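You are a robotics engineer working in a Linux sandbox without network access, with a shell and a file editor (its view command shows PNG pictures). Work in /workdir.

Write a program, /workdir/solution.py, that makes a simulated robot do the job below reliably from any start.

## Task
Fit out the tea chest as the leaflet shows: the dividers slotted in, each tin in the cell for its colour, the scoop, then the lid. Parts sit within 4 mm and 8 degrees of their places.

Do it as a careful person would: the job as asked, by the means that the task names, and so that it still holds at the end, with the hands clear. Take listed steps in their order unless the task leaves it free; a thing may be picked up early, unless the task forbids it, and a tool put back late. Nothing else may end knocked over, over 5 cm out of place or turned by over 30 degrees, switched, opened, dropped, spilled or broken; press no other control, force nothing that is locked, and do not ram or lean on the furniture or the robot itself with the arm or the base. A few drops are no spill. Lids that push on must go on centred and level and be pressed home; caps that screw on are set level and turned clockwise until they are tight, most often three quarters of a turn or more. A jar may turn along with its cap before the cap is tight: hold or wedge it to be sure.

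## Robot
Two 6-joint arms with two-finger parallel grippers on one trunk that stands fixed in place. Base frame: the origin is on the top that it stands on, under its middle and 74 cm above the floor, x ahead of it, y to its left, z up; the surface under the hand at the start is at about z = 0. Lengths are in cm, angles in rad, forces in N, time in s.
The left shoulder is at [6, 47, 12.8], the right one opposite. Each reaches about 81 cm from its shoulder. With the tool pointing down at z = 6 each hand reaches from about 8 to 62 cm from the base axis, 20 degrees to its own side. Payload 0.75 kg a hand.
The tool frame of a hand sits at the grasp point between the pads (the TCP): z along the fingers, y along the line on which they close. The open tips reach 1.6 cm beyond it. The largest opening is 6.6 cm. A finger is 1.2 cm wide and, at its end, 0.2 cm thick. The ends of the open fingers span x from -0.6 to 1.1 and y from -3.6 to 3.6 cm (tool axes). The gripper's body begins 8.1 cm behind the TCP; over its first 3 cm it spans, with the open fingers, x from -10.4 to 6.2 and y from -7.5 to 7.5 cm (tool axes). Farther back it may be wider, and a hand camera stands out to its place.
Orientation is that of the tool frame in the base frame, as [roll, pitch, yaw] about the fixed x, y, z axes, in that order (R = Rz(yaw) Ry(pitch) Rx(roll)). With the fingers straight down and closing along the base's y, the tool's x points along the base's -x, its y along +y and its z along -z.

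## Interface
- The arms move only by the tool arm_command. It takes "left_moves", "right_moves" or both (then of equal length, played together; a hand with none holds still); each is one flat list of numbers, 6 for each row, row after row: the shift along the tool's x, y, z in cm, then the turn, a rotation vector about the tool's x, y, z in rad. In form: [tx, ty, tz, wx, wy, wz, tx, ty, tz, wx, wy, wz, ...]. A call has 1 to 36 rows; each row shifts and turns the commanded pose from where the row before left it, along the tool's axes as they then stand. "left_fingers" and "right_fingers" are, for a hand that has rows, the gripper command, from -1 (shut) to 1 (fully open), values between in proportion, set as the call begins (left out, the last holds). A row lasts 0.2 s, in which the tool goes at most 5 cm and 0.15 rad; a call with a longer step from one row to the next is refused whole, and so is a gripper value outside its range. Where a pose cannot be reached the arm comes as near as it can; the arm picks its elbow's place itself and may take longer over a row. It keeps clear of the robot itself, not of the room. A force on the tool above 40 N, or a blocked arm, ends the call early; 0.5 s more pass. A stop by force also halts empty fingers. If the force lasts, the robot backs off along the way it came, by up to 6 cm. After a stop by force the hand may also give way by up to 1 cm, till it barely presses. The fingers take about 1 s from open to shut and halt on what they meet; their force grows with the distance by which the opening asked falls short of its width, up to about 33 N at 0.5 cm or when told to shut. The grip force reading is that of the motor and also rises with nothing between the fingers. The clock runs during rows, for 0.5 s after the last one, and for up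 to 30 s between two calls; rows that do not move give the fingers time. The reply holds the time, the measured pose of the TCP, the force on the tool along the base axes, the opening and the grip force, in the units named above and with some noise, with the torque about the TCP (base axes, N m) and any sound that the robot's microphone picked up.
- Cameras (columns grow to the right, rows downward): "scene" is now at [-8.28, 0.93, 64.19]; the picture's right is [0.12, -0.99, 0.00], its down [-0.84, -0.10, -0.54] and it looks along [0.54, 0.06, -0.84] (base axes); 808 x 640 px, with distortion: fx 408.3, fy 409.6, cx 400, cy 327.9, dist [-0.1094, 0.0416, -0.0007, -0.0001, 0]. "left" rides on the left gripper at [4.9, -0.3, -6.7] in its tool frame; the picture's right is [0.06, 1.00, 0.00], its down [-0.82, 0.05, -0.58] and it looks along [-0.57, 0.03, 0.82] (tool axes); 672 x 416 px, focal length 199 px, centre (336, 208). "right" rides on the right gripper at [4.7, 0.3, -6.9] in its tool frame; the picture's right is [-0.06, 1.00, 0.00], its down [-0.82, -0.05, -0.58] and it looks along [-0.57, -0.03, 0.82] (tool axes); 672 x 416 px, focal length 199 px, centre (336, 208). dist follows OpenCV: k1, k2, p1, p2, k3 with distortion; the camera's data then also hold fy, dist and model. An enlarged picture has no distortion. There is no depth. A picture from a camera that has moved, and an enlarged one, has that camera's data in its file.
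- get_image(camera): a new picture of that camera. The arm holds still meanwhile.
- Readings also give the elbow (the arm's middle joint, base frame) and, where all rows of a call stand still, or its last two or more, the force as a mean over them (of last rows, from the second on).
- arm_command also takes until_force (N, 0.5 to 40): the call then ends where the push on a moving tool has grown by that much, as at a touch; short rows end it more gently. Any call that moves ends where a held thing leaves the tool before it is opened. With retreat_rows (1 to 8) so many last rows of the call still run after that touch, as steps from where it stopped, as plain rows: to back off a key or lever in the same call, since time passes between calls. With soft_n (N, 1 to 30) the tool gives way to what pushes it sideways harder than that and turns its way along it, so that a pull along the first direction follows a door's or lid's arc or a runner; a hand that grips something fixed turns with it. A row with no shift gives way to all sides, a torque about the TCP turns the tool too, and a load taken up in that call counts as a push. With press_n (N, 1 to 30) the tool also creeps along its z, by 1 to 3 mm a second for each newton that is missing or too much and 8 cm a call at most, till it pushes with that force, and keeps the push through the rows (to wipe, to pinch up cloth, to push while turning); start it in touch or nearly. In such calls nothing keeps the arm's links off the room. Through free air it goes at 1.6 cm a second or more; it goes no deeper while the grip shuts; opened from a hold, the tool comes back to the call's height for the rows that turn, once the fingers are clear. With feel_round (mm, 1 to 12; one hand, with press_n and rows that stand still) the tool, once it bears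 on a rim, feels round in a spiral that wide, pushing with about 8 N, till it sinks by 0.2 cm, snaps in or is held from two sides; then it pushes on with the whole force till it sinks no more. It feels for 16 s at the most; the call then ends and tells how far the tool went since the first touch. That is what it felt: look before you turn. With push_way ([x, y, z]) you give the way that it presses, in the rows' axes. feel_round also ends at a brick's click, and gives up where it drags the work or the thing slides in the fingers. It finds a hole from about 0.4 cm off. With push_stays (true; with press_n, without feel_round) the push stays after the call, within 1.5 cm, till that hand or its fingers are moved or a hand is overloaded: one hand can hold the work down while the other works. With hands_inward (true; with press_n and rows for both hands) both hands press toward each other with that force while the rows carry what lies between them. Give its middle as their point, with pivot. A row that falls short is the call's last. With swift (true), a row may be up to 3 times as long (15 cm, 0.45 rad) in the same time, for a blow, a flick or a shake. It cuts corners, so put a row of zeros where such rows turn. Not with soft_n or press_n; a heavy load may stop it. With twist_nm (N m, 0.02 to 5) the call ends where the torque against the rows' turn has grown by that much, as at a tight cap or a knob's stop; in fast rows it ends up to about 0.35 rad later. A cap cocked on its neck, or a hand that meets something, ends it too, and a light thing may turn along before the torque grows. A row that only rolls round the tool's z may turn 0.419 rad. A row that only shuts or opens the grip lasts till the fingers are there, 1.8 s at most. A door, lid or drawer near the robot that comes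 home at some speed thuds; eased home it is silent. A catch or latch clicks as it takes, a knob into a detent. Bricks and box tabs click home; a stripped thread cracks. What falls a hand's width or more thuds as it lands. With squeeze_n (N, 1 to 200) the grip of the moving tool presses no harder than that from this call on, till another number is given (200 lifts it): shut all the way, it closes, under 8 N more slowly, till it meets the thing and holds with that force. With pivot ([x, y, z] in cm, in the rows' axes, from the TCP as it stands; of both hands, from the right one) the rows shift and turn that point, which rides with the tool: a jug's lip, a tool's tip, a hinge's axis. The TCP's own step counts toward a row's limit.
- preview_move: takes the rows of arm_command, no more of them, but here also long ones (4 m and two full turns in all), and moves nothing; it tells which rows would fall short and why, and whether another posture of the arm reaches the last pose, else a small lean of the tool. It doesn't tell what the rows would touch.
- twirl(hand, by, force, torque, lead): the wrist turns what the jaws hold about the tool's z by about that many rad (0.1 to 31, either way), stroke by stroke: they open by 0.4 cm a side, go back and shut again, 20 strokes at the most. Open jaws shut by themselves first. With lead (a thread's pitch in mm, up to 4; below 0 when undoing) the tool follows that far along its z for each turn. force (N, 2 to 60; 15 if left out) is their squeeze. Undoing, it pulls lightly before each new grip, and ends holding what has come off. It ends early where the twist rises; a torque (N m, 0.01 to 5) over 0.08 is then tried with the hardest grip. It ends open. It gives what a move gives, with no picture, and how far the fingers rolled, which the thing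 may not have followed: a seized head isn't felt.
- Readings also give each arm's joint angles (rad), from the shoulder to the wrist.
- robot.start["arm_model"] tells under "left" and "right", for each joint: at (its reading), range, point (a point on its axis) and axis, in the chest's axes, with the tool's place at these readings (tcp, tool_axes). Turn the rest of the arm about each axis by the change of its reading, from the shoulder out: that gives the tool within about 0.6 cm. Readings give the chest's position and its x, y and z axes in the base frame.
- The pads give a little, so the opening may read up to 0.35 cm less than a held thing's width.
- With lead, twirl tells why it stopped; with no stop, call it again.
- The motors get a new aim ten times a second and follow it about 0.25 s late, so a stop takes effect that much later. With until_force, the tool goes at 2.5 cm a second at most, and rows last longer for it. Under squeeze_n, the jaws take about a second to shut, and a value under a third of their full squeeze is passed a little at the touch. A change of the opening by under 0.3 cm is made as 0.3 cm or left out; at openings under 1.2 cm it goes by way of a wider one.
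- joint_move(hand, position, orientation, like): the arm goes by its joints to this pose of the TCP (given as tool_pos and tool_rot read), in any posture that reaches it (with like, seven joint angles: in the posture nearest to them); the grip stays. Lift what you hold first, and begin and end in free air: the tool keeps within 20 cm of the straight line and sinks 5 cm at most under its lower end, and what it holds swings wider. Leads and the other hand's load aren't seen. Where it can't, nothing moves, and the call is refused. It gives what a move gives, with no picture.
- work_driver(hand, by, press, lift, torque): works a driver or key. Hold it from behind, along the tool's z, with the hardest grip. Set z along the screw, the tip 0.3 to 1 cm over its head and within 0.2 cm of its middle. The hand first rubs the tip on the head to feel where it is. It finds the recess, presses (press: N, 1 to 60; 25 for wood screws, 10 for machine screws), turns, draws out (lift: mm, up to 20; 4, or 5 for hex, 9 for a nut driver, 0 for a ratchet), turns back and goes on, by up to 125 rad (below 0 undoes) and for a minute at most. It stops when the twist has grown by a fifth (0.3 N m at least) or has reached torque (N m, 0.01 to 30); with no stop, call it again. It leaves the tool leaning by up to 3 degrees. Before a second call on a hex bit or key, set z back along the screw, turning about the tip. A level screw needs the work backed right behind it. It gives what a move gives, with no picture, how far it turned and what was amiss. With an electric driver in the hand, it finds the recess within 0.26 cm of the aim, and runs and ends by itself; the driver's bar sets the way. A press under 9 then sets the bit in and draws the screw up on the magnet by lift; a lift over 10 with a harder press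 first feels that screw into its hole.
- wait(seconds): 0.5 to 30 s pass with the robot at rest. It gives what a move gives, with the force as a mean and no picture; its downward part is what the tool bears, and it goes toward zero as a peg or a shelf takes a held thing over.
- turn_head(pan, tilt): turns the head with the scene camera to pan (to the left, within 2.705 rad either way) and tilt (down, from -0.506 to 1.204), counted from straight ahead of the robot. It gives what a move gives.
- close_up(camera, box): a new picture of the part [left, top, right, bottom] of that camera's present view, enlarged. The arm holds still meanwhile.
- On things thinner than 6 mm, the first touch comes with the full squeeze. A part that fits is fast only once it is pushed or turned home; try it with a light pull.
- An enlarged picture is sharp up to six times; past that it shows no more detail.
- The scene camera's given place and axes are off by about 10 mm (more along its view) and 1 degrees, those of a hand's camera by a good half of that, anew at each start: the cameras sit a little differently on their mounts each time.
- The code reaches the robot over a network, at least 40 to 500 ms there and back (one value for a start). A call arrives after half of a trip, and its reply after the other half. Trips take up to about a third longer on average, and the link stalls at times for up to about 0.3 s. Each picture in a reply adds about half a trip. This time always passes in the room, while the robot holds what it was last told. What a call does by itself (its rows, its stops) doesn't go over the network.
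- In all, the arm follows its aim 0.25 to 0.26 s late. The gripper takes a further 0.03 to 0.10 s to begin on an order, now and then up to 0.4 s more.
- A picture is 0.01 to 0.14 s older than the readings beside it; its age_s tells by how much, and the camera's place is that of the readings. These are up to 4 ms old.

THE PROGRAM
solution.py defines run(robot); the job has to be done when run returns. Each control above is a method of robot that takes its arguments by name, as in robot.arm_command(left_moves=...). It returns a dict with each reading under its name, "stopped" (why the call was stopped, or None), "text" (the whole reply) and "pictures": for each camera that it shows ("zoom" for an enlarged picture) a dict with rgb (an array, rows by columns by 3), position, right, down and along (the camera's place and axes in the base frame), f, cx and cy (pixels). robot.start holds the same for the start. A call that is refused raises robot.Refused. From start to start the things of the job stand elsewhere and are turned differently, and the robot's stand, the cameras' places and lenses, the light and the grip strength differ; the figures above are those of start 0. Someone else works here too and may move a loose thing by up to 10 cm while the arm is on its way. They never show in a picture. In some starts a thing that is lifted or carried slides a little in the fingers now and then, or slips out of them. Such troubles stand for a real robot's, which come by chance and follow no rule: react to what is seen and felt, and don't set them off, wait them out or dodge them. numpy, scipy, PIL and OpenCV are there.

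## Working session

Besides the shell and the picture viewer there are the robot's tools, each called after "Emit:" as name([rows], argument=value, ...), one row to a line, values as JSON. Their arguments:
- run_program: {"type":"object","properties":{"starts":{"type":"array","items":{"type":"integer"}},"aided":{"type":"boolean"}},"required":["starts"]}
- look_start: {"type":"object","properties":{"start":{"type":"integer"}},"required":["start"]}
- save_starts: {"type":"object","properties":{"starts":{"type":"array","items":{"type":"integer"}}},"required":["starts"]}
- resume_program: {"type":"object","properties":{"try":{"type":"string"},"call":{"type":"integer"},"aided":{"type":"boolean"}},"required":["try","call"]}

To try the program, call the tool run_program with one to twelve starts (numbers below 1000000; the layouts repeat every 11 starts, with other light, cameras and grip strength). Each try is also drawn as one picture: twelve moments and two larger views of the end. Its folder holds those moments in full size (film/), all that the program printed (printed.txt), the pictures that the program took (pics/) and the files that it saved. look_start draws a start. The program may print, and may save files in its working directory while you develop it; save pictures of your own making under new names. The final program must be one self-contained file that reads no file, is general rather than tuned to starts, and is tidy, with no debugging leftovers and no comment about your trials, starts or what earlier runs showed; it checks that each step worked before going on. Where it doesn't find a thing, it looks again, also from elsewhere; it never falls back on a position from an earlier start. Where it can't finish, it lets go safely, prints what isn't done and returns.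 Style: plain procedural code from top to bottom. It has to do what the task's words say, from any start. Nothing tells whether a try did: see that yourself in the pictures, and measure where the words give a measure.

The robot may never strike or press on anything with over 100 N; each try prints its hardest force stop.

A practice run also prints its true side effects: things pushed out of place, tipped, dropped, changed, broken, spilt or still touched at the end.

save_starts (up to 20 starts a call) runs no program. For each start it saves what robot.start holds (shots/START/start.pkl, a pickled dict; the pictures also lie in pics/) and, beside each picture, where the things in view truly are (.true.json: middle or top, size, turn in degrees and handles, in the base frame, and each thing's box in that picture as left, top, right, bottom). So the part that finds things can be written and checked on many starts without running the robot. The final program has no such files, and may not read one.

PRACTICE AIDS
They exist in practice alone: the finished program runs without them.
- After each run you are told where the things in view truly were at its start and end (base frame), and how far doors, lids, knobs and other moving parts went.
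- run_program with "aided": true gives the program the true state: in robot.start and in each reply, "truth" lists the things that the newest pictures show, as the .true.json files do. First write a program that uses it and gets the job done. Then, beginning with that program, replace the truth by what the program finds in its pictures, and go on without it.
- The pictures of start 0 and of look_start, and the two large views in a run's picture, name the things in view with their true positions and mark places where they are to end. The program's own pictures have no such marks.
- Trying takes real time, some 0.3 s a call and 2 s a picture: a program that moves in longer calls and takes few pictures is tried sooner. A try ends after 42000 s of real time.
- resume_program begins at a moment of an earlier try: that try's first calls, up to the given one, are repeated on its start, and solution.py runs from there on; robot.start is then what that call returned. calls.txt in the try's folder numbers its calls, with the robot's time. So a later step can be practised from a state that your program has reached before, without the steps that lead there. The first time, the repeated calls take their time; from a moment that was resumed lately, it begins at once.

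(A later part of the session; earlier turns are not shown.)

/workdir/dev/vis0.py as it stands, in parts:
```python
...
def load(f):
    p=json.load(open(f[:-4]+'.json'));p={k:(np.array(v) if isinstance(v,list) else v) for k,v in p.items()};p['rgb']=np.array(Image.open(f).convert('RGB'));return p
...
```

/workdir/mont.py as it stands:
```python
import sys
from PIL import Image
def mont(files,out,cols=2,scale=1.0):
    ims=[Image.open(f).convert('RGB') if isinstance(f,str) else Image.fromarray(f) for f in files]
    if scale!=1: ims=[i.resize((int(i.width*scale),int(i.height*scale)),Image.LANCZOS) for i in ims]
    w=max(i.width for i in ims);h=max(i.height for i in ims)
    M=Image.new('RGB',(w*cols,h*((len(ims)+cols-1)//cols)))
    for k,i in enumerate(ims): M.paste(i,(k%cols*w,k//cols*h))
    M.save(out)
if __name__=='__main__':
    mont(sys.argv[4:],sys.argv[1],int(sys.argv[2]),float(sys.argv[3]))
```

```bash
cd /workdir && cat dev/fit0.py && cat dev/an3.py dev/an4.py && cat solution.py
```

```text
import numpy as np, cv2
from kin0 import *
def inv(T): return frame(T[:3,:3].T,-T[:3,:3].T@T[:3,3])
def apply(T,X): return np.asarray(X,float)@T[:3,:3].T+T[:3,3]
def unit(v): return v/np.maximum(np.linalg.norm(v,axis=-1,keepdims=True),1e-9)
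def box(x,y,z): return ('box',np.array([x[0],y[0],z[0]],float),np.array([x[1],y[1],z[1]],float))
def cyl(x,y,r,z): return ('cyl',np.array([x-r,y-r,z[0]],float),np.array([x+r,y+r,z[1]],float))
def chest_solids(P=None):
    d=dict(X=6.0,Y=13.8,H=4.8,F=0.8,gx=5.42,gy=13.22,ix=5.02,iy=12.82,g0=7.85,pitch=5.2,gw=0.25,mw=0.375,BX=6.1,BY=13.9,BH=0.7)
    d.update(P or {});X,Y,H,F,gx,gy,ix,iy,g0,pitch,gw,mw,BX,BY,BH=d.values()
    S=[box((-BX,BX),(-BY,BY),(0,BH)),box((-gx,gx),(-gy,gy),(0,F)),box((-X,X),(gy,Y),(BH,H)),box((-X,X),(-Y,-gy),(BH,H)),box((-ix,ix),(-gy,-iy),(F,H))]
    ys=[g0-pitch*i for i in range(4)]
    for s in(1,-1):
        S.append(box(sorted((s*gx,s*X)),(-gy,gy),(BH,H)))
        for w,z in((gw,(F,H-0.2)),(mw,(H-0.2,H))):
            for a,b in zip([gy]+[y-w for y in ys],[y+w for y in ys]+[-gy]):
                S.append(box(sorted((s*ix,s*gx)),(b,a),z))
            S.append(box(sorted((s*w,s*ix)),(iy,gy),z))
        for t in(1,-1): S.append(cyl(s*5.0,t*12.78,0.35,(H,5.75)))
    return S,d
WOOD=np.array([0.27,-0.55])
def part(solids,T,hue=WOOD): return dict(solids=solids,T=T,hue=np.array(hue,float))
def cast(parts,eye,rays):
    depth=np.where(rays[:,2]<-1e-6,-eye[2]/np.minimum(rays[:,2],-1e-6),1e3);normal=np.tile([0.,0,1],(len(rays),1));who=np.full(len(rays),-1)
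    for k,p in enumerate(parts):
        R=p['T'][:3,:3];o=(eye-p['T'][:3,3])@R;d=rays@R;d=np.where(np.abs(d)<1e-9,1e-9,d)
        for kind,lo,hi in p['solids']:
            a,b=(lo-o)/d,(hi-o)/d;near,far=np.minimum(a,b),np.maximum(a,b)
            if kind=='cyl':
                c=o[:2]-(lo+hi)[:2]/2;A=(d[:,:2]**2).sum(1);B=d[:,:2]@c;disc=B*B-A*(c@c-((hi[0]-lo[0])/2)**2)
                root=np.sqrt(np.maximum(disc,0));near[:,0]=np.where(disc>0,(-B-root)/A,1e6);far[:,0]=(-B+root)/A;near[:,1]=-1e6;far[:,1]=1e6
            t=near.max(1);hit=np.nonzero((t<far.min(1))&(t>0)&(t<depth))[0]
            if len(hit):
                ax=near[hit].argmax(1);n=-np.eye(3)[ax]*np.sign(d[hit])
                if kind=='cyl': n[ax==0,:2]=unit(c+d[hit,:2]*t[hit,None])[ax==0]
                depth[hit]=t[hit];normal[hit]=n@R.T;who[hit]=k
    return depth,normal,who
def outline(p,eye,step):
    o=apply(inv(p['T']),eye);P=[];D=[]
    def line(a,b):
        n=max(1,int(np.linalg.norm(b-a)/(step*np.linalg.norm((a+b)/2-o))));P.append(a+np.outer((np.arange(n)+.5)/n,b-a));D.append(np.tile(unit(b-a),(n,1)))
    for kind,lo,hi in p['solids']:
        if kind=='box':
            for i in range(3):
                if hi[i]-lo[i]<0.3: continue
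                for u in(lo,hi):
                    for v in(lo,hi):
                        a=lo.copy();a[(i+1)%3]=u[(i+1)%3];a[(i+2)%3]=v[(i+2)%3];b=a.copy();b[i]=hi[i];line(a,b)
        else:
            c=(lo+hi)/2;r=(hi[0]-lo[0])/2;n=max(6,int(2*np.pi*r/(step*np.linalg.norm(c-o))));a=np.arange(n)*2*np.pi/n
            for z in(lo[2],hi[2]):
                P.append(np.c_[c[0]+r*np.cos(a),c[1]+r*np.sin(a),np.full(n,z)]);D.append(np.c_[-np.sin(a),np.cos(a),0*a])
            e=(o-c)[:2]
            if np.linalg.norm(e)>r:
                for s in(1,-1):
                    a=np.arctan2(e[1],e[0])+s*np.arccos(r/np.linalg.norm(e));q=c[:2]+r*np.array([np.cos(a),np.sin(a)]);line(np.r_[q,lo[2]],np.r_[q,hi[2]])
    return apply(p['T'],np.vstack(P)),np.vstack(D)@p['T'][:3,:3].T
def picture(p,T=None):
    if T is None: T=frame(Ro.from_matrix(np.array([p['right'],p['down'],p['along']]).T).as_matrix(),p['position'])
    g=np.log(cv2.GaussianBlur(p['rgb'].astype(np.float32),(0,0),0.7)+10)
    return dict(rgb=p['rgb'],f=p['f'],c=np.array([p['cx'],p['cy']])-0.5,T=T,feat=np.dstack([g.mean(2),g[...,0]-g[...,1],g[...,2]-g[...,1]]),blind=None)
def project(pic,X):
    c=apply(inv(pic['T']),X);return c[...,:2]/np.maximum(c[...,2:],1e-3)*pic['f']+pic['c']
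def rays_of(pic,uv): return unit(np.c_[(uv-pic['c'])/pic['f'],np.ones(len(uv))]@pic['T'][:3,:3].T)
def sample(img,uv): return cv2.remap(img,uv[...,0].astype(np.float32),uv[...,1].astype(np.float32),cv2.INTER_LINEAR,borderMode=cv2.BORDER_REPLICATE)
def edges(pic,moving,still,gap=7):
    eye=pic['T'][:3,3];o=[outline(p,eye,gap/pic['f']) for p in moving]
    X=np.vstack([a for a,b in o]);D=np.vstack([b for a,b in o]);uv=project(pic,X);h,w=pic['rgb'].shape[:2]
    ok=(apply(inv(pic['T']),X)[:,2]>1.5)&(uv[:,0]>3)&(uv[:,0]<w-4)&(uv[:,1]>3)&(uv[:,1]<h-4)
    X,D,uv=X[ok],D[ok],uv[ok]
    if pic['blind'] is not None:
        ok=~pic['blind'][uv[:,1].astype(int),uv[:,0].astype(int)];X,D,uv=X[ok],D[ok],uv[ok]
    t=unit(project(pic,X+0.01*D)-uv);n=np.c_[-t[:,1],t[:,0]];parts=moving+still;N=len(X)
    off=np.vstack([uv+0.05*n,uv-0.05*n,uv+2*n,uv-2*n])
    depth,normal,who=cast(parts,eye,rays_of(pic,off));depth=depth.reshape(4,N);normal=normal.reshape(4,N,3);who=who.reshape(4,N)
    far=np.linalg.norm(X-eye,axis=1)
    seen=np.abs(depth[:2].min(0)-far)<0.06
    differs=((normal[0]*normal[1]).sum(1)<0.8)|(who[0]!=who[1])|(np.abs(depth[0]-depth[1])>1.0)
    wide=(who[0]==who[2])&(who[1]==who[3])&((normal[0]*normal[2]).sum(1)>0.5)&((normal[1]*normal[3]).sum(1)>0.5)
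    hues=np.array([p['hue'] for p in parts]+[[0,0]]);ok=seen&differs&wide
    return X[ok],uv[ok],t[ok],n[ok],(hues[who[0]]-hues[who[1]])[ok],(normal[0,:,2]-normal[1,:,2])[ok]
def profiles(pic,uv,t,n,hue,up,reach):
    s=np.arange(-reach-1,reach+2)
    v=sum(sample(pic['feat'],uv[:,None]+n[:,None]*s[None,:,None]+k*t[:,None]) for k in(-2,0,2))/3
    d=v[:,2:]-v[:,:-2];size=np.linalg.norm(hue,axis=1)[:,None]
    colour=np.maximum((d[...,1:]*unit(hue)[:,None]).sum(2),0)/np.maximum(size,0.2)
    light=np.abs(d[...,0])*np.where(d[...,0]*up[:,None]<-0.0,0.4,1)
    r=np.where(size>0.25,colour*2.5+0.3*light,light*3)
    h,w=pic['rgb'].shape[:2];q=uv[:,None]+n[:,None]*s[None,1:-1,None]
    if pic['blind'] is not None: r=r*(sample(pic['blind'].astype(np.uint8),q)==0)
    return r
def twist(x,pivot):
    R=rot(x[3:]);return frame(R,pivot-R@pivot+x[:3])
def fit(pics,moving,still,basis,pivot,rounds=(1.0,0.3,0.1),debug=None):
    rng=np.random.default_rng(0);k=basis.shape[1];x=np.zeros(k)
    def gather(x,spread):
        G=twist(basis@x,pivot);now=[dict(p,T=G@p['T']) for p in moving];out=[]
        for pic in pics:
            X,uv,t,n,hue,up=edges(pic,now,still)
            if not len(X): continue
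            Jm=np.stack([((project(pic,apply(twist(basis@(x+1e-3*e),pivot)@inv(G),X))-uv)*n).sum(1)*1e3 for e in np.eye(k)],1)
            out.append((pic,uv,t,n,hue,up,Jm))
        Jm=np.vstack([o[-1] for o in out]);reach=int(np.clip(2.5*spread*np.median(np.linalg.norm(Jm,axis=1)),4,70))
        return Jm,np.vstack([profiles(*o[:6],reach) for o in out]),reach,out
    for spread in rounds:
        Jm,r,reach,_=gather(x,spread);pick=rng.permutation(len(Jm))[:250];Jm=Jm[pick];r=r[pick]
        r=(r/(r+0.35)).astype(np.float32);rows=np.arange(len(r))
        cloud=rng.normal(size=(1500,k))*spread;cloud[0]=0
        for blur in np.geomspace(max(reach/8,1),0.8,6):
            g=cv2.GaussianBlur(cv2.dilate(r,np.ones((1,2*int(blur/2)+1))),(0,1),blur,sigmaY=1e-3);g=g-g.mean(1,keepdims=True);g[:,[0,-1]]=0;g/=g.max(1).mean()+1e-6
            score=g[rows,np.clip(np.rint(cloud@Jm.T).astype(int)+reach,0,2*reach)].mean(1)-0.004*((cloud+x)**2).sum(1)
            top=cloud[np.argsort(-score)[:40]];L=np.linalg.cholesky(np.linalg.inv(Jm.T@Jm/len(Jm)*k/(1.2*blur)**2+np.eye(k)*4/spread**2))
            cloud=np.vstack([top,top[(rng.random(800)**2*40).astype(int)]+rng.normal(size=(800,k))@L.T])
        x=x+top[0]
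    for it in range(3):
        Jm,r,reach,out=gather(x,0);dx=np.zeros(k);s=np.arange(-reach+1,reach)
        peak=(r[:,1:-1]>=r[:,:-2])&(r[:,1:-1]>r[:,2:])&(r[:,1:-1]>0.1)
        at=s+0.5*(r[:,:-2]-r[:,2:])/np.minimum(r[:,:-2]-2*r[:,1:-1]+r[:,2:],-1e-6);q=peak*r[:,1:-1]/(r[:,1:-1]+0.35)
        for sig in(1.5,1.0,0.7,0.7):
            res=at-(Jm@dx)[:,None];w=q*np.exp(-0.5*(res/(sig*1.5))**2);j=w.argmax(1);i=np.arange(len(j));w=w[i,j];res=np.where(w>0,res[i,j],0)
            H=Jm.T@(Jm*w[:,None])/4+np.eye(k);dx=dx+np.linalg.solve(H,Jm.T@(w*res)/4-(x+dx))
        x=x+dx
    good=(w>0.15)&(np.abs(res)<1.2)
    if debug is not None: debug.update(out=out,good=good,res=res,w=w,H=H,x=x)
    return twist(basis@x,pivot),good.mean(),good.sum()
def draw(dbg,i=0):
    pic,uv=dbg['out'][i][:2];n0=sum(len(o[1]) for o in dbg['out'][:i]);im=pic['rgb'].copy()
    if pic['blind'] is not None: im[pic['blind']]=im[pic['blind']]//2+np.array([0,0,60],np.uint8)
    for q,g in zip(uv,dbg['good'][n0:]): cv2.circle(im,(int(q[0]*16),int(q[1]*16)),18,(0,255,0) if g else (255,0,0),-1,cv2.LINE_AA,4)
    return im
import sys; sys.path.insert(0,'dev'); sys.path.insert(0,'.')
from fit0 import *
from vis0 import load
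from mont import mont
np.set_printoptions(precision=2,suppress=True,linewidth=170)
a=load('runs/004_start0/pics/075_left.png');b=load('runs/004_start0/pics/076_zoom.png');print({k:b[k] for k in('f','cx','cy')},b['rgb'].shape)
A=a['rgb'][0:208,168:504].astype(np.float32).mean(2);B=cv2.resize(b['rgb'].astype(np.float32).mean(2),(336,208),interpolation=cv2.INTER_AREA)
print(cv2.phaseCorrelate(A,B,cv2.createHanningWindow((336,208),cv2.CV_32F)))
ims=[];RES={}
for s in (2,6,9):
    S,log=pickle.load(open(f'runs/005_start{s}/log.pkl','rb'))
    for h in('left','right'):
        L=[e for e in log if e['h']==h and 'p' in e]
        mx=np.max([cv2.blur(e['p']['rgb'].max(2),(3,3)) for e in L],0);m=(mx<75).astype(np.uint8);m[:130]=0
        blind=cv2.dilate(cv2.morphologyEx(m,cv2.MORPH_OPEN,np.ones((5,5))),np.ones((9,9)))>0
        for e in L:
            pic=picture(e['p']);pic['blind']=blind;M=pose(e['r'],h);d={};t=time.time()
            G,fr,n=fit([pic],[part(chest_solids()[0],frame(np.eye(3),[30.5,0,0]))],[],np.diag([.7,.7,.7,.05,.05,.05]),M[:3,3],rounds=(1,1,0.3,0.1),debug=d)
            E=inv(M)@inv(G)@M;e['G']=G;e['fr']=fr;e['blind']=blind
            if s==2: print(s,h,'%.2f'%fr,n,E[:3,3],np.degrees(rv(E[:3,:3])),np.array(e['r'][h+'_joint angles'])[J],round(time.time()-t,1))
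            ims.append(draw(d))
    RES[s]=(S,log)
pickle.dump(RES,open('dev/res005.pkl','wb'))
mont(ims[0:32:4],'pics/a.png',4,0.6)
import sys; sys.path.insert(0,'dev'); sys.path.insert(0,'.')
from fit0 import *
from scipy.optimize import least_squares
np.set_printoptions(precision=2,suppress=True,linewidth=190)
RES=pickle.load(open('dev/res005.pkl','rb'))
def gravity(m,q):
    T,Jc,P=fk(m,q,True);A=Jc[3:].T
    pts=[(P[1]+P[2])/2,(P[2]+P[4])/2,P[4]*0.5+T[:3,3]*0.5];mass=[0.8,0.8,0.9];first=[2,3,6]
    tau=np.zeros(6)
    for p,w,n in zip(pts,mass,first):
        for j in range(n): tau[j]+=A[j]@np.cross(p-P[j],[0,0,-9.81*w])/100
    return tau
for mode in (0,1,2):
  print('mode',mode)
  for s,(S,log) in RES.items():
    for h in('left','right'):
        m=model(S,h);D=[];prev=None
        for e in log:
            if e['h']!=h: continue
            M=pose(e['r'],h);q,_=ik(m,M,np.array(e['r'][h+'_joint angles'])[J]);qc,_=ik(m,e['C'],q)
            if 'p' in e and e['fr']>0.7: D.append((q,inv(e['G'])@M,gravity(m,q),np.sign(q-prev)))
            prev=q
        def res(x):
            out=[]
            for q,Tt,tau,sg in D:
                dq=x[:6].copy()
                if mode>=1: dq+=x[12:18]*tau
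                if mode>=2: dq+=x[18:24]*sg
                F=fk(m,q+dq)@frame(rot(x[9:12]),x[6:9]);E=inv(F)@Tt
                out+=list(E[:3,3]/0.05)+list(np.degrees(rv(E[:3,:3]))/0.2)
            return np.r_[out,x[:6]/0.04,x[6:9]/0.3,x[9:12]/0.01,x[12:18]/0.02,x[18:24]/0.005]
        r=least_squares(res,np.zeros(24),loss='soft_l1');R=r.fun[:6*len(D)].reshape(-1,6)*([.05]*3+[.2]*3)
        print(s,h[0],'dq',np.degrees(r.x[:6]),'cam',r.x[6:9],np.degrees(r.x[9:12]),'rms',R.std(0),*([np.degrees(r.x[12:18])] if mode==1 else []),*([np.degrees(r.x[18:])] if mode==2 else []))
import numpy as np, pickle, time
from scipy.spatial.transform import Rotation as Ro
J=[0,1,3,4,5,6]
def rot(w): return Ro.from_rotvec(w).as_matrix()
def rv(R): return Ro.from_matrix(R).as_rotvec()
def frame(R,p):
    T=np.eye(4);T[:3,:3]=R;T[:3,3]=p;return T
def pose(r,h): return frame(Ro.from_euler('xyz',r[h+'_tool_rot']).as_matrix(),r[h+'_tool_pos'])
def model(start,h):
    m=start['arm_model'][h];o=np.array(start['chest position'])
    ax=np.array(m['axis'])[J];ax/=np.linalg.norm(ax,axis=1)[:,None]
    R=Ro.from_matrix(np.array(m['tool_axes']).T).as_matrix()
    return dict(at=np.array(m['at'])[J],ax=ax,pt=np.array(m['point'])[J]+o,T=frame(R,np.array(m['tcp'])+o),rng=np.array(m['range'])[J])
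def fk(m,q,jac=False):
    G=np.eye(4);A=[];P=[]
    for a,p,d in zip(m['ax'],m['pt'],q-m['at']):
        A.append(G[:3,:3]@a);P.append(G[:3,:3]@p+G[:3,3])
        R=rot(a*d);G=G@frame(R,p-R@p)
    T=G@m['T']
    if jac:
        A=np.array(A);P=np.array(P)
        return T,np.vstack([np.cross(A,T[:3,3]-P).T,A.T]),P
    return T
def ik(m,T,q):
    q=q.copy()
    for i in range(60):
        F,Jc,_=fk(m,q,True);e=np.r_[T[:3,3]-F[:3,3],20*rv(T[:3,:3]@F[:3,:3].T)]
        if np.linalg.norm(e)<1e-3:break
        Jc[3:]*=20;d=np.linalg.solve(Jc.T@Jc+1e-2*np.eye(6),Jc.T@e)
        q+=d*min(1,0.4/np.abs(d).max())
    return q,np.linalg.norm(e)
def rows(A,B,step=2.5,turn=0.12):
    d=B[:3,3]-A[:3,3];w=rv(A[:3,:3].T@B[:3,:3])
    n=int(max(1,np.ceil(np.linalg.norm(d)/step),np.ceil(np.linalg.norm(w)/turn)))
    out=[];R=A[:3,:3]
    for i in range(n):
        out+=list(R.T@d/n)+list(w/n);R=R@rot(w/n)
    return [float(v) for v in out]
DOWN=np.diag([-1.,1,-1])
def down(p,yaw=0,tilt=0):
    return frame(rot([0,0,np.radians(yaw)])@rot([0,-np.radians(tilt),0])@DOWN,p)
def run(robot):
    np.set_printoptions(precision=1,suppress=True,linewidth=200)
    S=robot.start;log=[];rng=np.random.default_rng(0)
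    for h,T0 in(('right',down([27,-2,9],0,15)),('left',down([30,5,9],-45,10))):
        m=model(S,h);C=pose(S,h)
        q=ik(m,pose(S,h),m['at'])[0];qc=ik(m,C,q)[0]
        def send(path,still=1):
            nonlocal C,q,qc
            rr=[]
            for x in path:
                B=fk(m,x);rr+=rows(C,B,4.5,.14);C=B
            rr+=[0]*6*still
            while rr: r=robot.arm_command(**{h+'_moves':rr[:216]});rr=rr[216:];assert not r['stopped'],r['stopped']
            qc=path[-1].copy();q=ik(m,pose(r,h),q)[0]
        def ramp(a,b,n,ease=False): return [a+(b-a)*((1-np.cos(np.pi*i/n))/2 if ease else i/n) for i in range(1,n+1)]
        send(ramp(qc,ik(m,frame(T0[:3,:3],T0[:3,3]+[0,0,5]),q)[0],16,True))
        for mode in range(4):
            for k in range(8):
                T=frame(rot(rng.normal(size=3)*.006)@T0[:3,:3],T0[:3,3]+rng.normal(size=3)*.2)
                goal=ik(m,T,q)[0];up=ik(m,frame(T[:3,:3],T[:3,3]+[0,0,2.5]),q)[0]
                d=up-goal;s=np.where(np.abs(d)>0.004,np.sign(d),1);pre=goal+s*np.maximum(np.abs(d),[.018,.035,.03,.02,.02,.025])
                path=ramp(qc,pre,3)+[pre]
                if mode==0: path+=ramp(pre,goal,3)
                if mode==1: path+=ramp(pre,goal,8)
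                if mode==2: path+=ramp(pre,goal,6)+[goal+[0,0,0,0,0,.03],goal]
                if mode==3: path+=ramp(pre,goal,8,True)
                send(path)
                log.append(dict(h=h,mode=mode,goal=goal,q=q.copy(),T=T,M=fk(m,q),p=robot.get_image(camera=h)['pictures'][h]))
        send(ramp(qc,up,3)+ramp(up,m['at'],16,True))
    pickle.dump((dict((k,v) for k,v in S.items() if k!='pictures'),log),open('log.pkl','wb'))
```

View /workdir/start0/pics/000_scene.png

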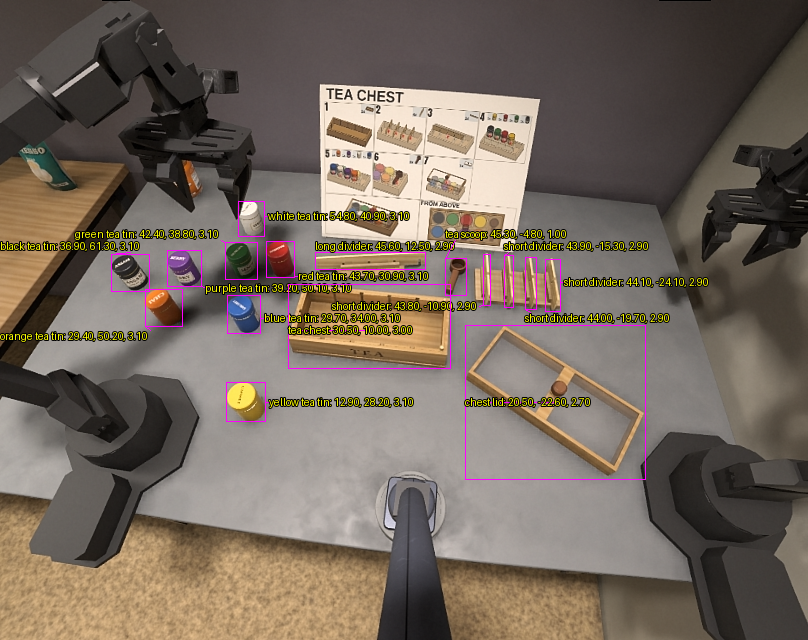

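```bash
cd /workdir && cat mont.py && ls shots/0 shots/0/pics runs/006_start0 && python3 - <<'E'
import json,glob
for s in range(11):
    f=glob.glob(f'shots/{s}/pics/*scene.true.json')[0]
    t=json.load(open(f))
    if s==0: print(json.dumps(t)[:1500])
E
python3 - <<'E'
import sys; sys.path.insert(0,'/workdir')
from mont import mont
import glob
mont([glob.glob(f'/workdir/shots/{s}/pics/*scene.png')[0] for s in (1,2,3,4,5,6)],'/workdir/pics/a.png',3,0.75)
E
```

```text
import sys
from PIL import Image
def mont(files,out,cols=2,scale=1.0):
    ims=[Image.open(f).convert('RGB') if isinstance(f,str) else Image.fromarray(f) for f in files]
    if scale!=1: ims=[i.resize((int(i.width*scale),int(i.height*scale)),Image.LANCZOS) for i in ims]
    w=max(i.width for i in ims);h=max(i.height for i in ims)
    M=Image.new('RGB',(w*cols,h*((len(ims)+cols-1)//cols)))
    for k,i in enumerate(ims): M.paste(i,(k%cols*w,k//cols*h))
    M.save(out)
if __name__=='__main__':
    mont(sys.argv[4:],sys.argv[1],int(sys.argv[2]),float(sys.argv[3]))
runs/006_start0:
calls.txt
film
film.png
log.pkl
pics
printed.txt
solution.py

shots/0:
pics
start.pkl

shots/0/pics:
000_left.json
000_left.png
000_left.true.json
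000_right.json
000_right.png
000_right.true.json
000_scene.json
000_scene.png
000_scene.true.json
{"time_s": 0.0, "things": [{"name": "short divider", "centre": [43.8, -10.9, 2.9], "size": [10.7, 0.4, 3.4], "yaw": 2.0, "tilt": 0, "foot_top_z": [1.2, 4.6], "box": [483, 254, 490, 305]}, {"name": "short divider", "centre": [43.9, -15.3, 2.9], "size": [10.7, 0.4, 3.4], "yaw": 2.0, "tilt": 0, "foot_top_z": [1.2, 4.6], "box": [504, 255, 513, 307]}, {"name": "short divider", "centre": [44.0, -19.7, 2.9], "size": [10.7, 0.4, 3.4], "yaw": 2.0, "tilt": 0, "foot_top_z": [1.2, 4.6], "box": [525, 257, 536, 309]}, {"name": "short divider", "centre": [44.1, -24.1, 2.9], "size": [10.7, 0.4, 3.4], "yaw": 2.0, "tilt": 0, "foot_top_z": [1.2, 4.6], "box": [545, 259, 560, 311]}, {"name": "long divider", "centre": [45.6, 12.5, 2.9], "size": [21.9, 0.4, 3.4], "yaw": -79.0, "tilt": 0, "foot_top_z": [1.2, 4.6], "box": [315, 252, 425, 269]}, {"name": "black tea tin", "centre": [36.9, 61.3, 3.1], "size": [4.5, 4.5, 6.2], "yaw": -42.0, "tilt": 0, "foot_top_z": [0.0, 6.2], "box": [111, 254, 149, 291]}, {"name": "green tea tin", "centre": [42.4, 38.8, 3.1], "size": [4.5, 4.5, 6.2], "yaw": -24.0, "tilt": 0, "foot_top_z": [0.0, 6.2], "box": [225, 242, 257, 279]}, {"name": "red tea tin", "centre": [43.7, 30.9, 3.1], "size": [4.5, 4.5, 6.2], "yaw": 131.0, "tilt": 0, "foot_top_z": [0.0, 6.2], "box": [266, 241, 294, 277]}, {"name": "yellow tea tin", "centre": [12.9, 28.2, 3.1], "size": [4.5, 4.5, 6.2], "yaw": -177.0, "tilt": 0, "foot_top_z": [0.0, 6.2], "box": [226, 382, 265, 421]}, {"name": "blue tea tin",
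```

View /workdir/pics/a.png

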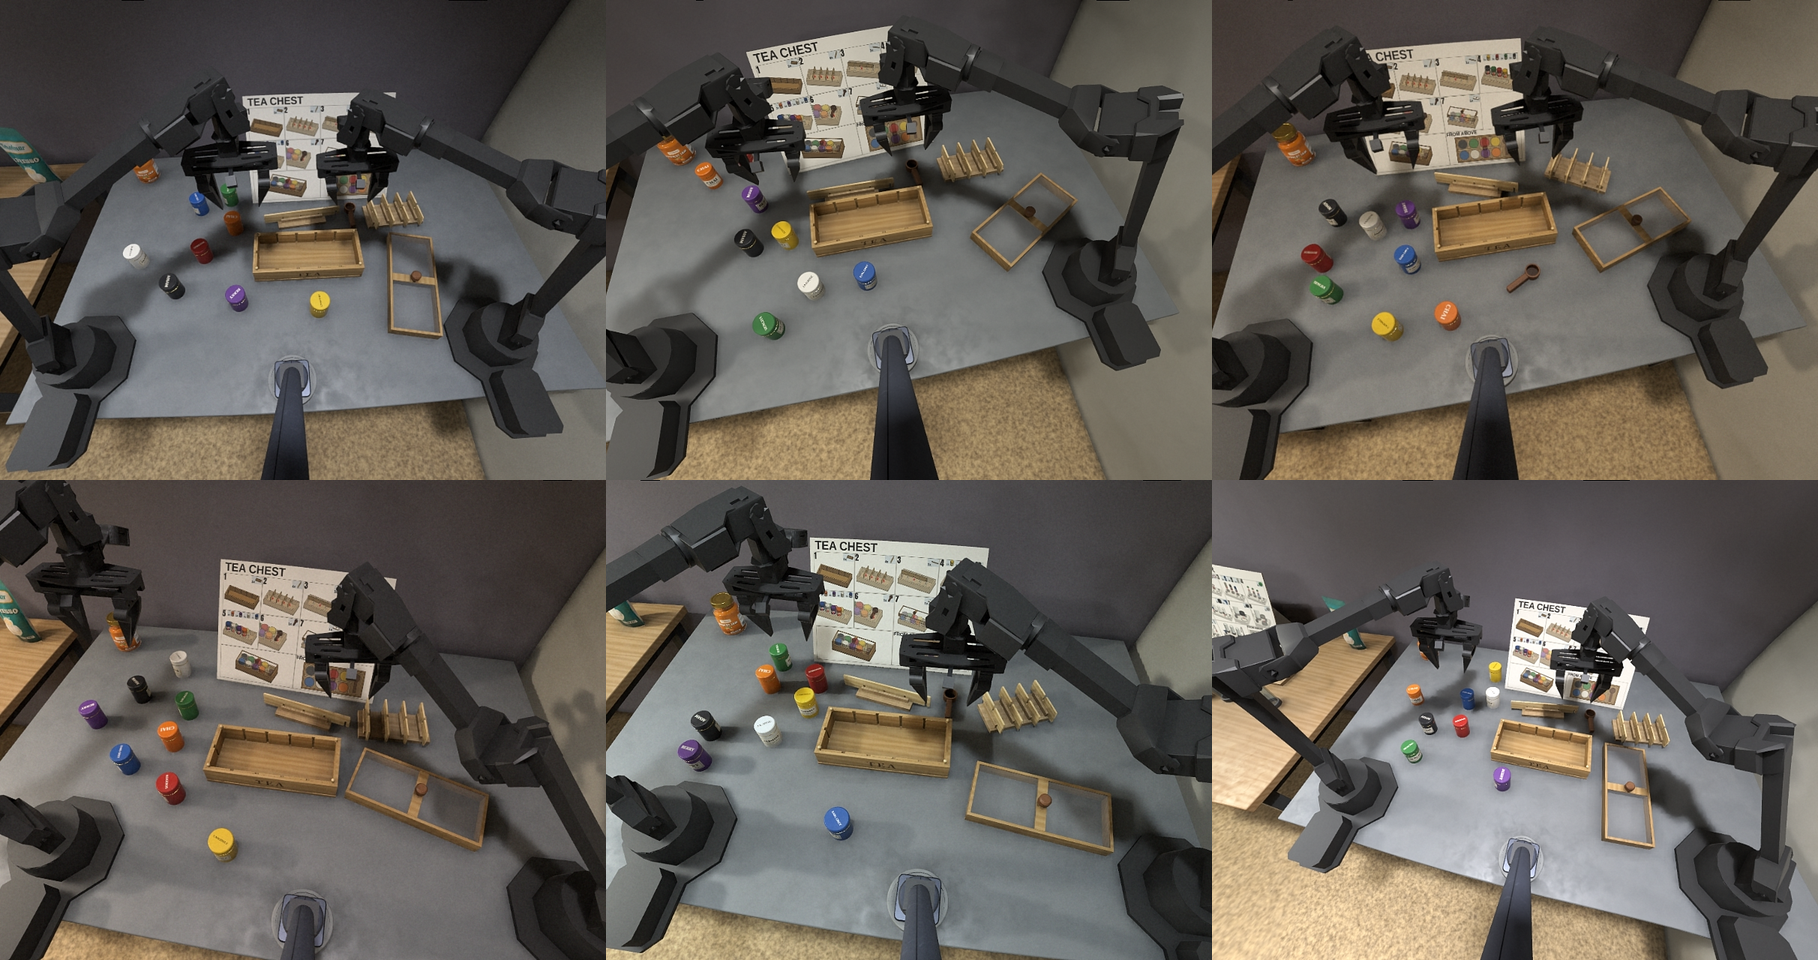

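```bash
cd /workdir && python3 - <<'E'
import json,glob,pickle,numpy as np
for s in range(11):
    T={}
    for f in glob.glob(f'shots/{s}/pics/*.true.json'):
        for t in json.load(open(f))['things']:
            T.setdefault(t['name'],set()).add((t['centre'][0],t['centre'][1],t['yaw']))
    S=pickle.load(open(f'shots/{s}/start.pkl','rb'))
    print(s,'L',S['left_tool_pos'],'R',S['right_tool_pos'],'head',S.get('head pan, tilt'))
    print('   ',{k.replace('tea ','').replace(' divider',''):(sorted(v) if len(v)>1 else list(v)[0]) if 'tin' not in k else list(v)[0][:2] for k,v in T.items()})
print(S['arm_model']['right'])
print([k for k in S])
E
python3 - <<'E'
import sys,pickle; sys.path.insert(0,'/workdir')
from mont import mont
S,log=pickle.load(open('/workdir/runs/006_start0/log.pkl','rb'))[:2] if isinstance(pickle.load(open('/workdir/runs/006_start0/log.pkl','rb')),tuple) else (None,pickle.load(open('/workdir/runs/006_start0/log.pkl','rb')))
print(len(log),type(log[0]),log[0].keys() if isinstance(log[0],dict) else '')
E
cat runs/006_start0/solution.py | tail -40
```

```text
0 L [29.47, 29.83, 30.06] R [39.43, -46.99, 20.18] head [0.119, 1.002]
    {'short': [(43.8, -10.9, 2.0), (43.9, -15.3, 2.0), (44.0, -19.7, 2.0), (44.1, -24.1, 2.0)], 'long': (45.6, 12.5, -79.0), 'black tin': (36.9, 61.3), 'green tin': (42.4, 38.8), 'red tin': (43.7, 30.9), 'yellow tin': (12.9, 28.2), 'blue tin': (29.7, 34.0), 'white tin': (54.8, 40.9), 'purple tin': (39.2, 50.1), 'orange tin': (29.4, 50.2), 'scoop': (45.3, -4.8, -103.0), 'chest lid': (20.5, -22.6, -122.0), 'chest': (30.5, 10.0, -90.0)}
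1 L [27.9, 7.62, 27.1] R [32.31, -13.95, 22.07] head [-0.051, 0.995]
    {'short': [(43.9, -25.1, 5.0), (44.2, -29.5, 5.0), (44.6, -33.9, 5.0), (44.9, -38.3, 5.0)], 'long': (43.9, -4.4, -84.0), 'black tin': (22.5, 29.0), 'green tin': (52.5, 17.2), 'red tin': (32.5, 22.8), 'yellow tin': (16.2, -6.9), 'blue tin': (49.4, 26.1), 'white tin': (31.6, 40.7), 'purple tin': (18.7, 12.5), 'orange tin': (41.4, 15.0), 'scoop': (44.4, -19.0, -90.0), 'chest lid': (21.7, -31.4, 168.0), 'chest': (30.5, -5.0, -90.0)}
2 L [31.37, 16.17, 22.07] R [33.69, -9.84, 21.95] head [-0.183, 1.101]
    {'short': [(43.9, -23.0, 2.0), (44.1, -27.4, 2.0), (44.3, -31.8, 2.0), (44.4, -36.2, 2.0)], 'long': (40.7, 3.4, -91.0), 'black tin': (29.8, 28.9), 'green tin': (9.2, 24.1), 'red tin': (56.7, 31.1), 'yellow tin': (30.0, 20.2), 'blue tin': (16.3, 3.0), 'white tin': (16.2, 14.8), 'purple tin': (42.4, 27.9), 'orange tin': (53.5, 41.2), 'scoop': (43.9, -13.9, -83.0), 'chest lid': (24.1, -37.7, 120.0), 'chest': (30.5, 0.0, -90.0)}
3 L [33.19, 12.14, 24.26] R [32.29, -14.04, 22.11] head [-0.166, 1.054]
    {'short': [(41.1, -36.0, -31.0), (43.4, -32.2, -31.0), (45.7, -28.5, -31.0), (47.9, -24.7, -31.0)], 'long': (44.3, -2.5, -110.0), 'black tin': (41.0, 33.8), 'green tin': (20.3, 33.1), 'red tin': (28.6, 36.2), 'yellow tin': (10.1, 19.6), 'blue tin': (24.6, 15.2), 'white tin': (35.2, 23.4), 'purple tin': (36.9, 14.9), 'orange tin': (10.3, 7.4), 'scoop': (16.6, -9.4, -152.0), 'chest lid': (24.9, -38.5, -73.0), 'chest': (30.5, -5.0, -90.0)}
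4 L [30.77, 34.66, 32.72] R [34.92, -3.07, 21.9] head [0.152, 0.927]
    {'short': [(44.5, -9.8, 2.0), (44.6, -14.2, 2.0), (44.8, -18.6, 2.0), (44.9, -23.0, 2.0)], 'long': (45.2, 5.0, -103.0), 'black tin': (45.8, 48.1), 'green tin': (42.2, 33.8), 'red tin': (20.1, 29.6), 'yellow tin': (10.5, 15.9), 'blue tin': (25.3, 42.3), 'white tin': (56.2, 40.6), 'purple tin': (36.2, 56.2), 'orange tin': (32.7, 34.3), 'scoop': (43.9, -36.0, -139.0), 'chest lid': (26.2, -20.6, -108.0), 'chest': (30.5, 10.0, -90.0)}
5 L [36.2, 27.72, 26.3] R [28.67, -1.45, 21.9] head [0.126, 0.944]
    {'short': [(41.4, -13.3, 22.0), (43.0, -17.4, 22.0), (44.7, -21.5, 22.0), (46.3, -25.5, 22.0)], 'long': (44.5, 12.1, -102.0), 'black tin': (28.9, 51.0), 'green tin': (52.2, 41.2), 'red tin': (45.9, 29.5), 'yellow tin': (38.2, 29.8), 'blue tin': (11.2, 15.7), 'white tin': (29.3, 35.9), 'purple tin': (21.2, 50.0), 'orange tin': (44.3, 41.7), 'scoop': (43.6, -3.2, -93.0), 'chest lid': (19.7, -22.3, 81.0), 'chest': (30.5, 10.0, -90.0)}
6 L [33.96, 24.39, 25.85] R [34.71, -5.16, 21.9] head [0.213, 0.935]
    {'short': [(43.7, -23.5, 7.0), (44.2, -27.9, 7.0), (44.7, -32.3, 7.0), (45.2, -36.7, 7.0)], 'long': (46.0, 1.6, -83.0), 'black tin': (30.7, 35.8), 'green tin': (20.3, 36.4), 'red tin': (32.2, 25.3), 'yellow tin': (58.5, 21.6), 'blue tin': (43.4, 27.0), 'white tin': (45.8, 19.0), 'purple tin': (18.0, 8.8), 'orange tin': (41.3, 45.5), 'scoop': (45.2, -14.1, -82.0), 'chest lid': (22.6, -24.4, 1.0), 'chest': (30.5, 0.0, -90.0)}
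7 L [30.04, 18.83, 27.08] R [27.98, -6.23, 24.41] head [-0.119, 1.04]
    {'short': [(43.7, -32.9, -7.0), (44.3, -28.6, -7.0), (44.9, -24.2, -7.0), (45.4, -19.9, -7.0)], 'long': (46.4, 0.9, -79.0), 'black tin': (50.6, 31.5), 'green tin': (13.2, 30.6), 'red tin': (32.7, 21.6), 'yellow tin': (17.0, -2.8), 'blue tin': (38.9, 32.7), 'white tin': (6.6, 10.7), 'purple tin': (26.1, 23.2), 'orange tin': (40.9, 43.9), 'scoop': (44.4, -14.0, -90.0), 'chest lid': (25.7, -34.9, -67.0), 'chest': (30.5, 0.0, -90.0)}
8 L [30.11, 18.66, 25.36] R [33.02, -12.03, 21.97] head [0.08, 1.141]
    {'short': [(39.4, -41.7, -14.0), (40.4, -37.5, -14.0), (41.4, -33.2, -14.0), (42.5, -28.9, -14.0)], 'long': (42.4, -2.2, -98.0), 'black tin': (48.7, 24.3), 'green tin': (26.5, 41.5), 'red tin': (11.0, 7.0), 'yellow tin': (35.5, 17.3), 'blue tin': (6.2, 28.4), 'white tin': (37.0, 27.9), 'purple tin': (23.0, 19.2), 'orange tin': (10.0, 21.1), 'scoop': (38.0, -19.6, -107.0), 'chest lid': (17.9, -27.7, -1.0), 'chest': (25.5, -5.0, -90.0)}
9 L [36.25, 20.83, 22.13] R [32.6, -13.23, 22.04] head [0.072, 1.014]
    {'short': [(41.4, -35.8, -1.0), (41.4, -31.4, -1.0), (41.5, -27.0, -1.0), (41.6, -22.6, -1.0)], 'long': (46.5, 2.8, -65.0), 'black tin': (35.2, 39.9), 'green tin': (20.3, 26.2), 'red tin': (42.8, 29.9), 'yellow tin': (31.0, 31.7), 'blue tin': (48.5, 17.3), 'white tin': (50.9, 25.1), 'purple tin': (27.3, 47.8), 'orange tin': (11.1, 31.4), 'scoop': (45.8, -14.8, -95.0), 'chest lid': (17.7, -25.1, 170.0), 'chest': (30.5, 0.0, -90.0)}
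10 L [35.16, 22.54, 22.15] R [34.96, -4.15, 21.93] head [0.099, 0.988]
    {'short': [(39.7, -37.7, -19.0), (41.1, -33.5, -19.0), (42.5, -29.4, -19.0), (44.0, -25.2, -19.0)], 'long': (46.0, 5.8, -99.0), 'black tin': (27.0, 21.1), 'green tin': (23.1, 44.0), 'red tin': (11.9, 4.3), 'yellow tin': (40.3, 23.6), 'blue tin': (50.5, 29.8), 'white tin': (20.7, 32.8), 'purple tin': (58.9, 30.1), 'orange tin': (37.8, 40.3), 'scoop': (45.4, -10.8, -93.0), 'chest lid': (18.7, -27.1, 0.0), 'chest': (30.5, 0.0, -90.0)}
{'at': [0.97616, 0.7011, 0.0, 0.52918, 0.00175, 1.9347, 0.96761], 'range': [[-3.05433, 3.05433], [-1.81514, 1.22173], [0.0, 0.0], [0.03491, 3.10669], [-3.05433, 3.05433], [-1.8326, 2.19911], [-3.05433, 3.05433]], 'point': [[6.0, -47.0, -4.8], [6.0, -47.0, 0.0], [6.0, -47.0, 0.0], [19.39, -27.2, 19.09], [29.95, -11.58, 25.76], [35.23, -3.77, 29.1], [35.08, -3.97, 18.63]], 'axis': [[0.0, 0.0, 1.0], [-0.8284, 0.5602, 0.0], [0.0, 0.0, 0.0], [-0.8284, 0.5602, 0.0], [0.528, 0.7808, 0.3339], [-0.8287, 0.5597, 0.0017], [-0.0146, -0.0185, -0.9997]], 'slides': [False, False, False, False, False, False, False], 'tcp': [34.95, -4.14, 9.13], 'tool_axes': [[-0.9999, -0.0083, 0.0139], [-0.0085, 0.9998, -0.0184], [-0.0138, -0.0185, -0.9997]]}
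['stopped', 'text', 'time_s', 'left_tool_pos', 'left_tool_rot', 'left_wrist_force', 'left_moment', 'left_finger_gap', 'left_grasp_force', 'left_joint angles', 'left_elbow', 'right_tool_pos', 'right_tool_rot', 'right_wrist_force', 'right_moment', 'right_finger_gap', 'right_grasp_force', 'right_joint angles', 'right_elbow', 'chest position', 'chest axes', 'head pan, tilt', 'pictures', 'arm_model']
40 <class 'dict'> dict_keys(['h', 'tag', 'r', 'p'])
        q+=d*min(1,0.4/np.abs(d).max())
    return q,np.linalg.norm(e)
def rows(A,B,step=2.5,turn=0.12):
    d=B[:3,3]-A[:3,3];w=rv(A[:3,:3].T@B[:3,:3])
    n=int(max(1,np.ceil(np.linalg.norm(d)/step),np.ceil(np.linalg.norm(w)/turn)))
    out=[];R=A[:3,:3]
    for i in range(n):
        out+=list(R.T@d/n)+list(w/n);R=R@rot(w/n)
    return [float(v) for v in out]
DOWN=np.diag([-1.,1,-1])
def down(p,yaw=0,tilt=0):
    return frame(rot([0,0,np.radians(yaw)])@rot([0,-np.radians(tilt),0])@DOWN,p)
def run(robot):
    S=robot.start;C={h:pose(S,h) for h in('left','right')};log=[]
    def go(h,B,**k):
        rr=rows(C[h],B)+[0]*12
        while rr:
            r=robot.arm_command(**{h+'_moves':rr[:216]},**k);rr=rr[216:]
        C[h]=B.copy();return r
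    def shot(h,r,tag,boxes=([0,0,672,416],)):
        for b in boxes:
            p=robot.close_up(camera=h,box=b)['pictures']['zoom']
            log.append(dict(h=h,tag=tag,r={k:v for k,v in r.items() if k not in('pictures','truth')},p=p));print(len(log)-1,h,tag,b)
    full=[0,0,672,416];mid=[168,60,504,268]
    r=go('left',down([14,40,25]));r=go('right',down([14,-40,25]))
    for b in ([0,0,808,640],[300,235,440,300],[435,240,500,310],[470,240,570,320],[520,350,600,420],[460,320,650,480]): shot('scene',r,'scene',[b])
    r=go('right',down([12,-10,24],0,0))
    for g in (1,0.5,0,-0.5,-0.8,-1,1):
        r=go('right',C['right'],right_fingers=g);r=robot.wait(seconds=1);shot('right',r,'finger %g %g'%(g,r['right_finger_gap']),[full,[224,120,448,259]])
    r=go('right',down([41,-24,12],90,0));shot('right',r,'short side',[full,mid])
    r=go('right',down([44,-19.7,10],0,0));shot('right',r,'short top',[full,mid])
    r=go('right',down([43,-7,9],70,0));shot('right',r,'scoop side',[full,mid])
    r=go('right',down([44,-7,9],0,0));shot('right',r,'scoop',[full,mid])
    r=go('right',down([20.5,-22.6,12],0,0));shot('right',r,'lid',[full,mid])
    r=go('right',down([20.5,-22.6,10],60,20));shot('right',r,'lid',[full,mid])
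    r=go('right',down([20.5,-22.6,25],0,0))
    r=go('left',down([29.7,34,20]));r=go('left',down([29.7,34,11]));shot('left',r,'tin',[full,mid])
    r=go('left',down([40,12.5,12],0,0));shot('left',r,'long',[full,mid,[0,60,336,268],[336,60,672,268]])
    r=go('left',down([45.6,12.5,10],-79,0));shot('left',r,'long top',[full,mid])
    pickle.dump((dict((k,v) for k,v in S.items() if k!='pictures'),log),open('log.pkl','wb'))
```

```bash
cd /workdir && python3 - <<'E'
import sys,pickle; sys.path.insert(0,'/workdir')
from mont import mont
S,log=pickle.load(open('/workdir/runs/006_start0/log.pkl','rb'))
for i,e in enumerate(log): print(i,e['tag'],end='; ')
mont([log[i]['p']['rgb'] for i in (6,14,20,22,26,28,32,34,38)],'pics/a.png',3,0.9)
E
```

```text
0 scene; 1 scene; 2 scene; 3 scene; 4 scene; 5 scene; 6 finger 1 6.6; 7 finger 1 6.6; 8 finger 0.5 5; 9 finger 0.5 5; 10 finger 0 3.28; 11 finger 0 3.28; 12 finger -0.5 1.68; 13 finger -0.5 1.68; 14 finger -0.8 0.6; 15 finger -0.8 0.6; 16 finger -1 0; 17 finger -1 0; 18 finger 1 6.6; 19 finger 1 6.6; 20 short side; 21 short side; 22 short top; 23 short top; 24 scoop side; 25 scoop side; 26 scoop; 27 scoop; 28 lid; 29 lid; 30 lid; 31 lid; 32 tin; 33 tin; 34 long; 35 long; 36 long; 37 long; 38 long top; 39 long top; 
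```

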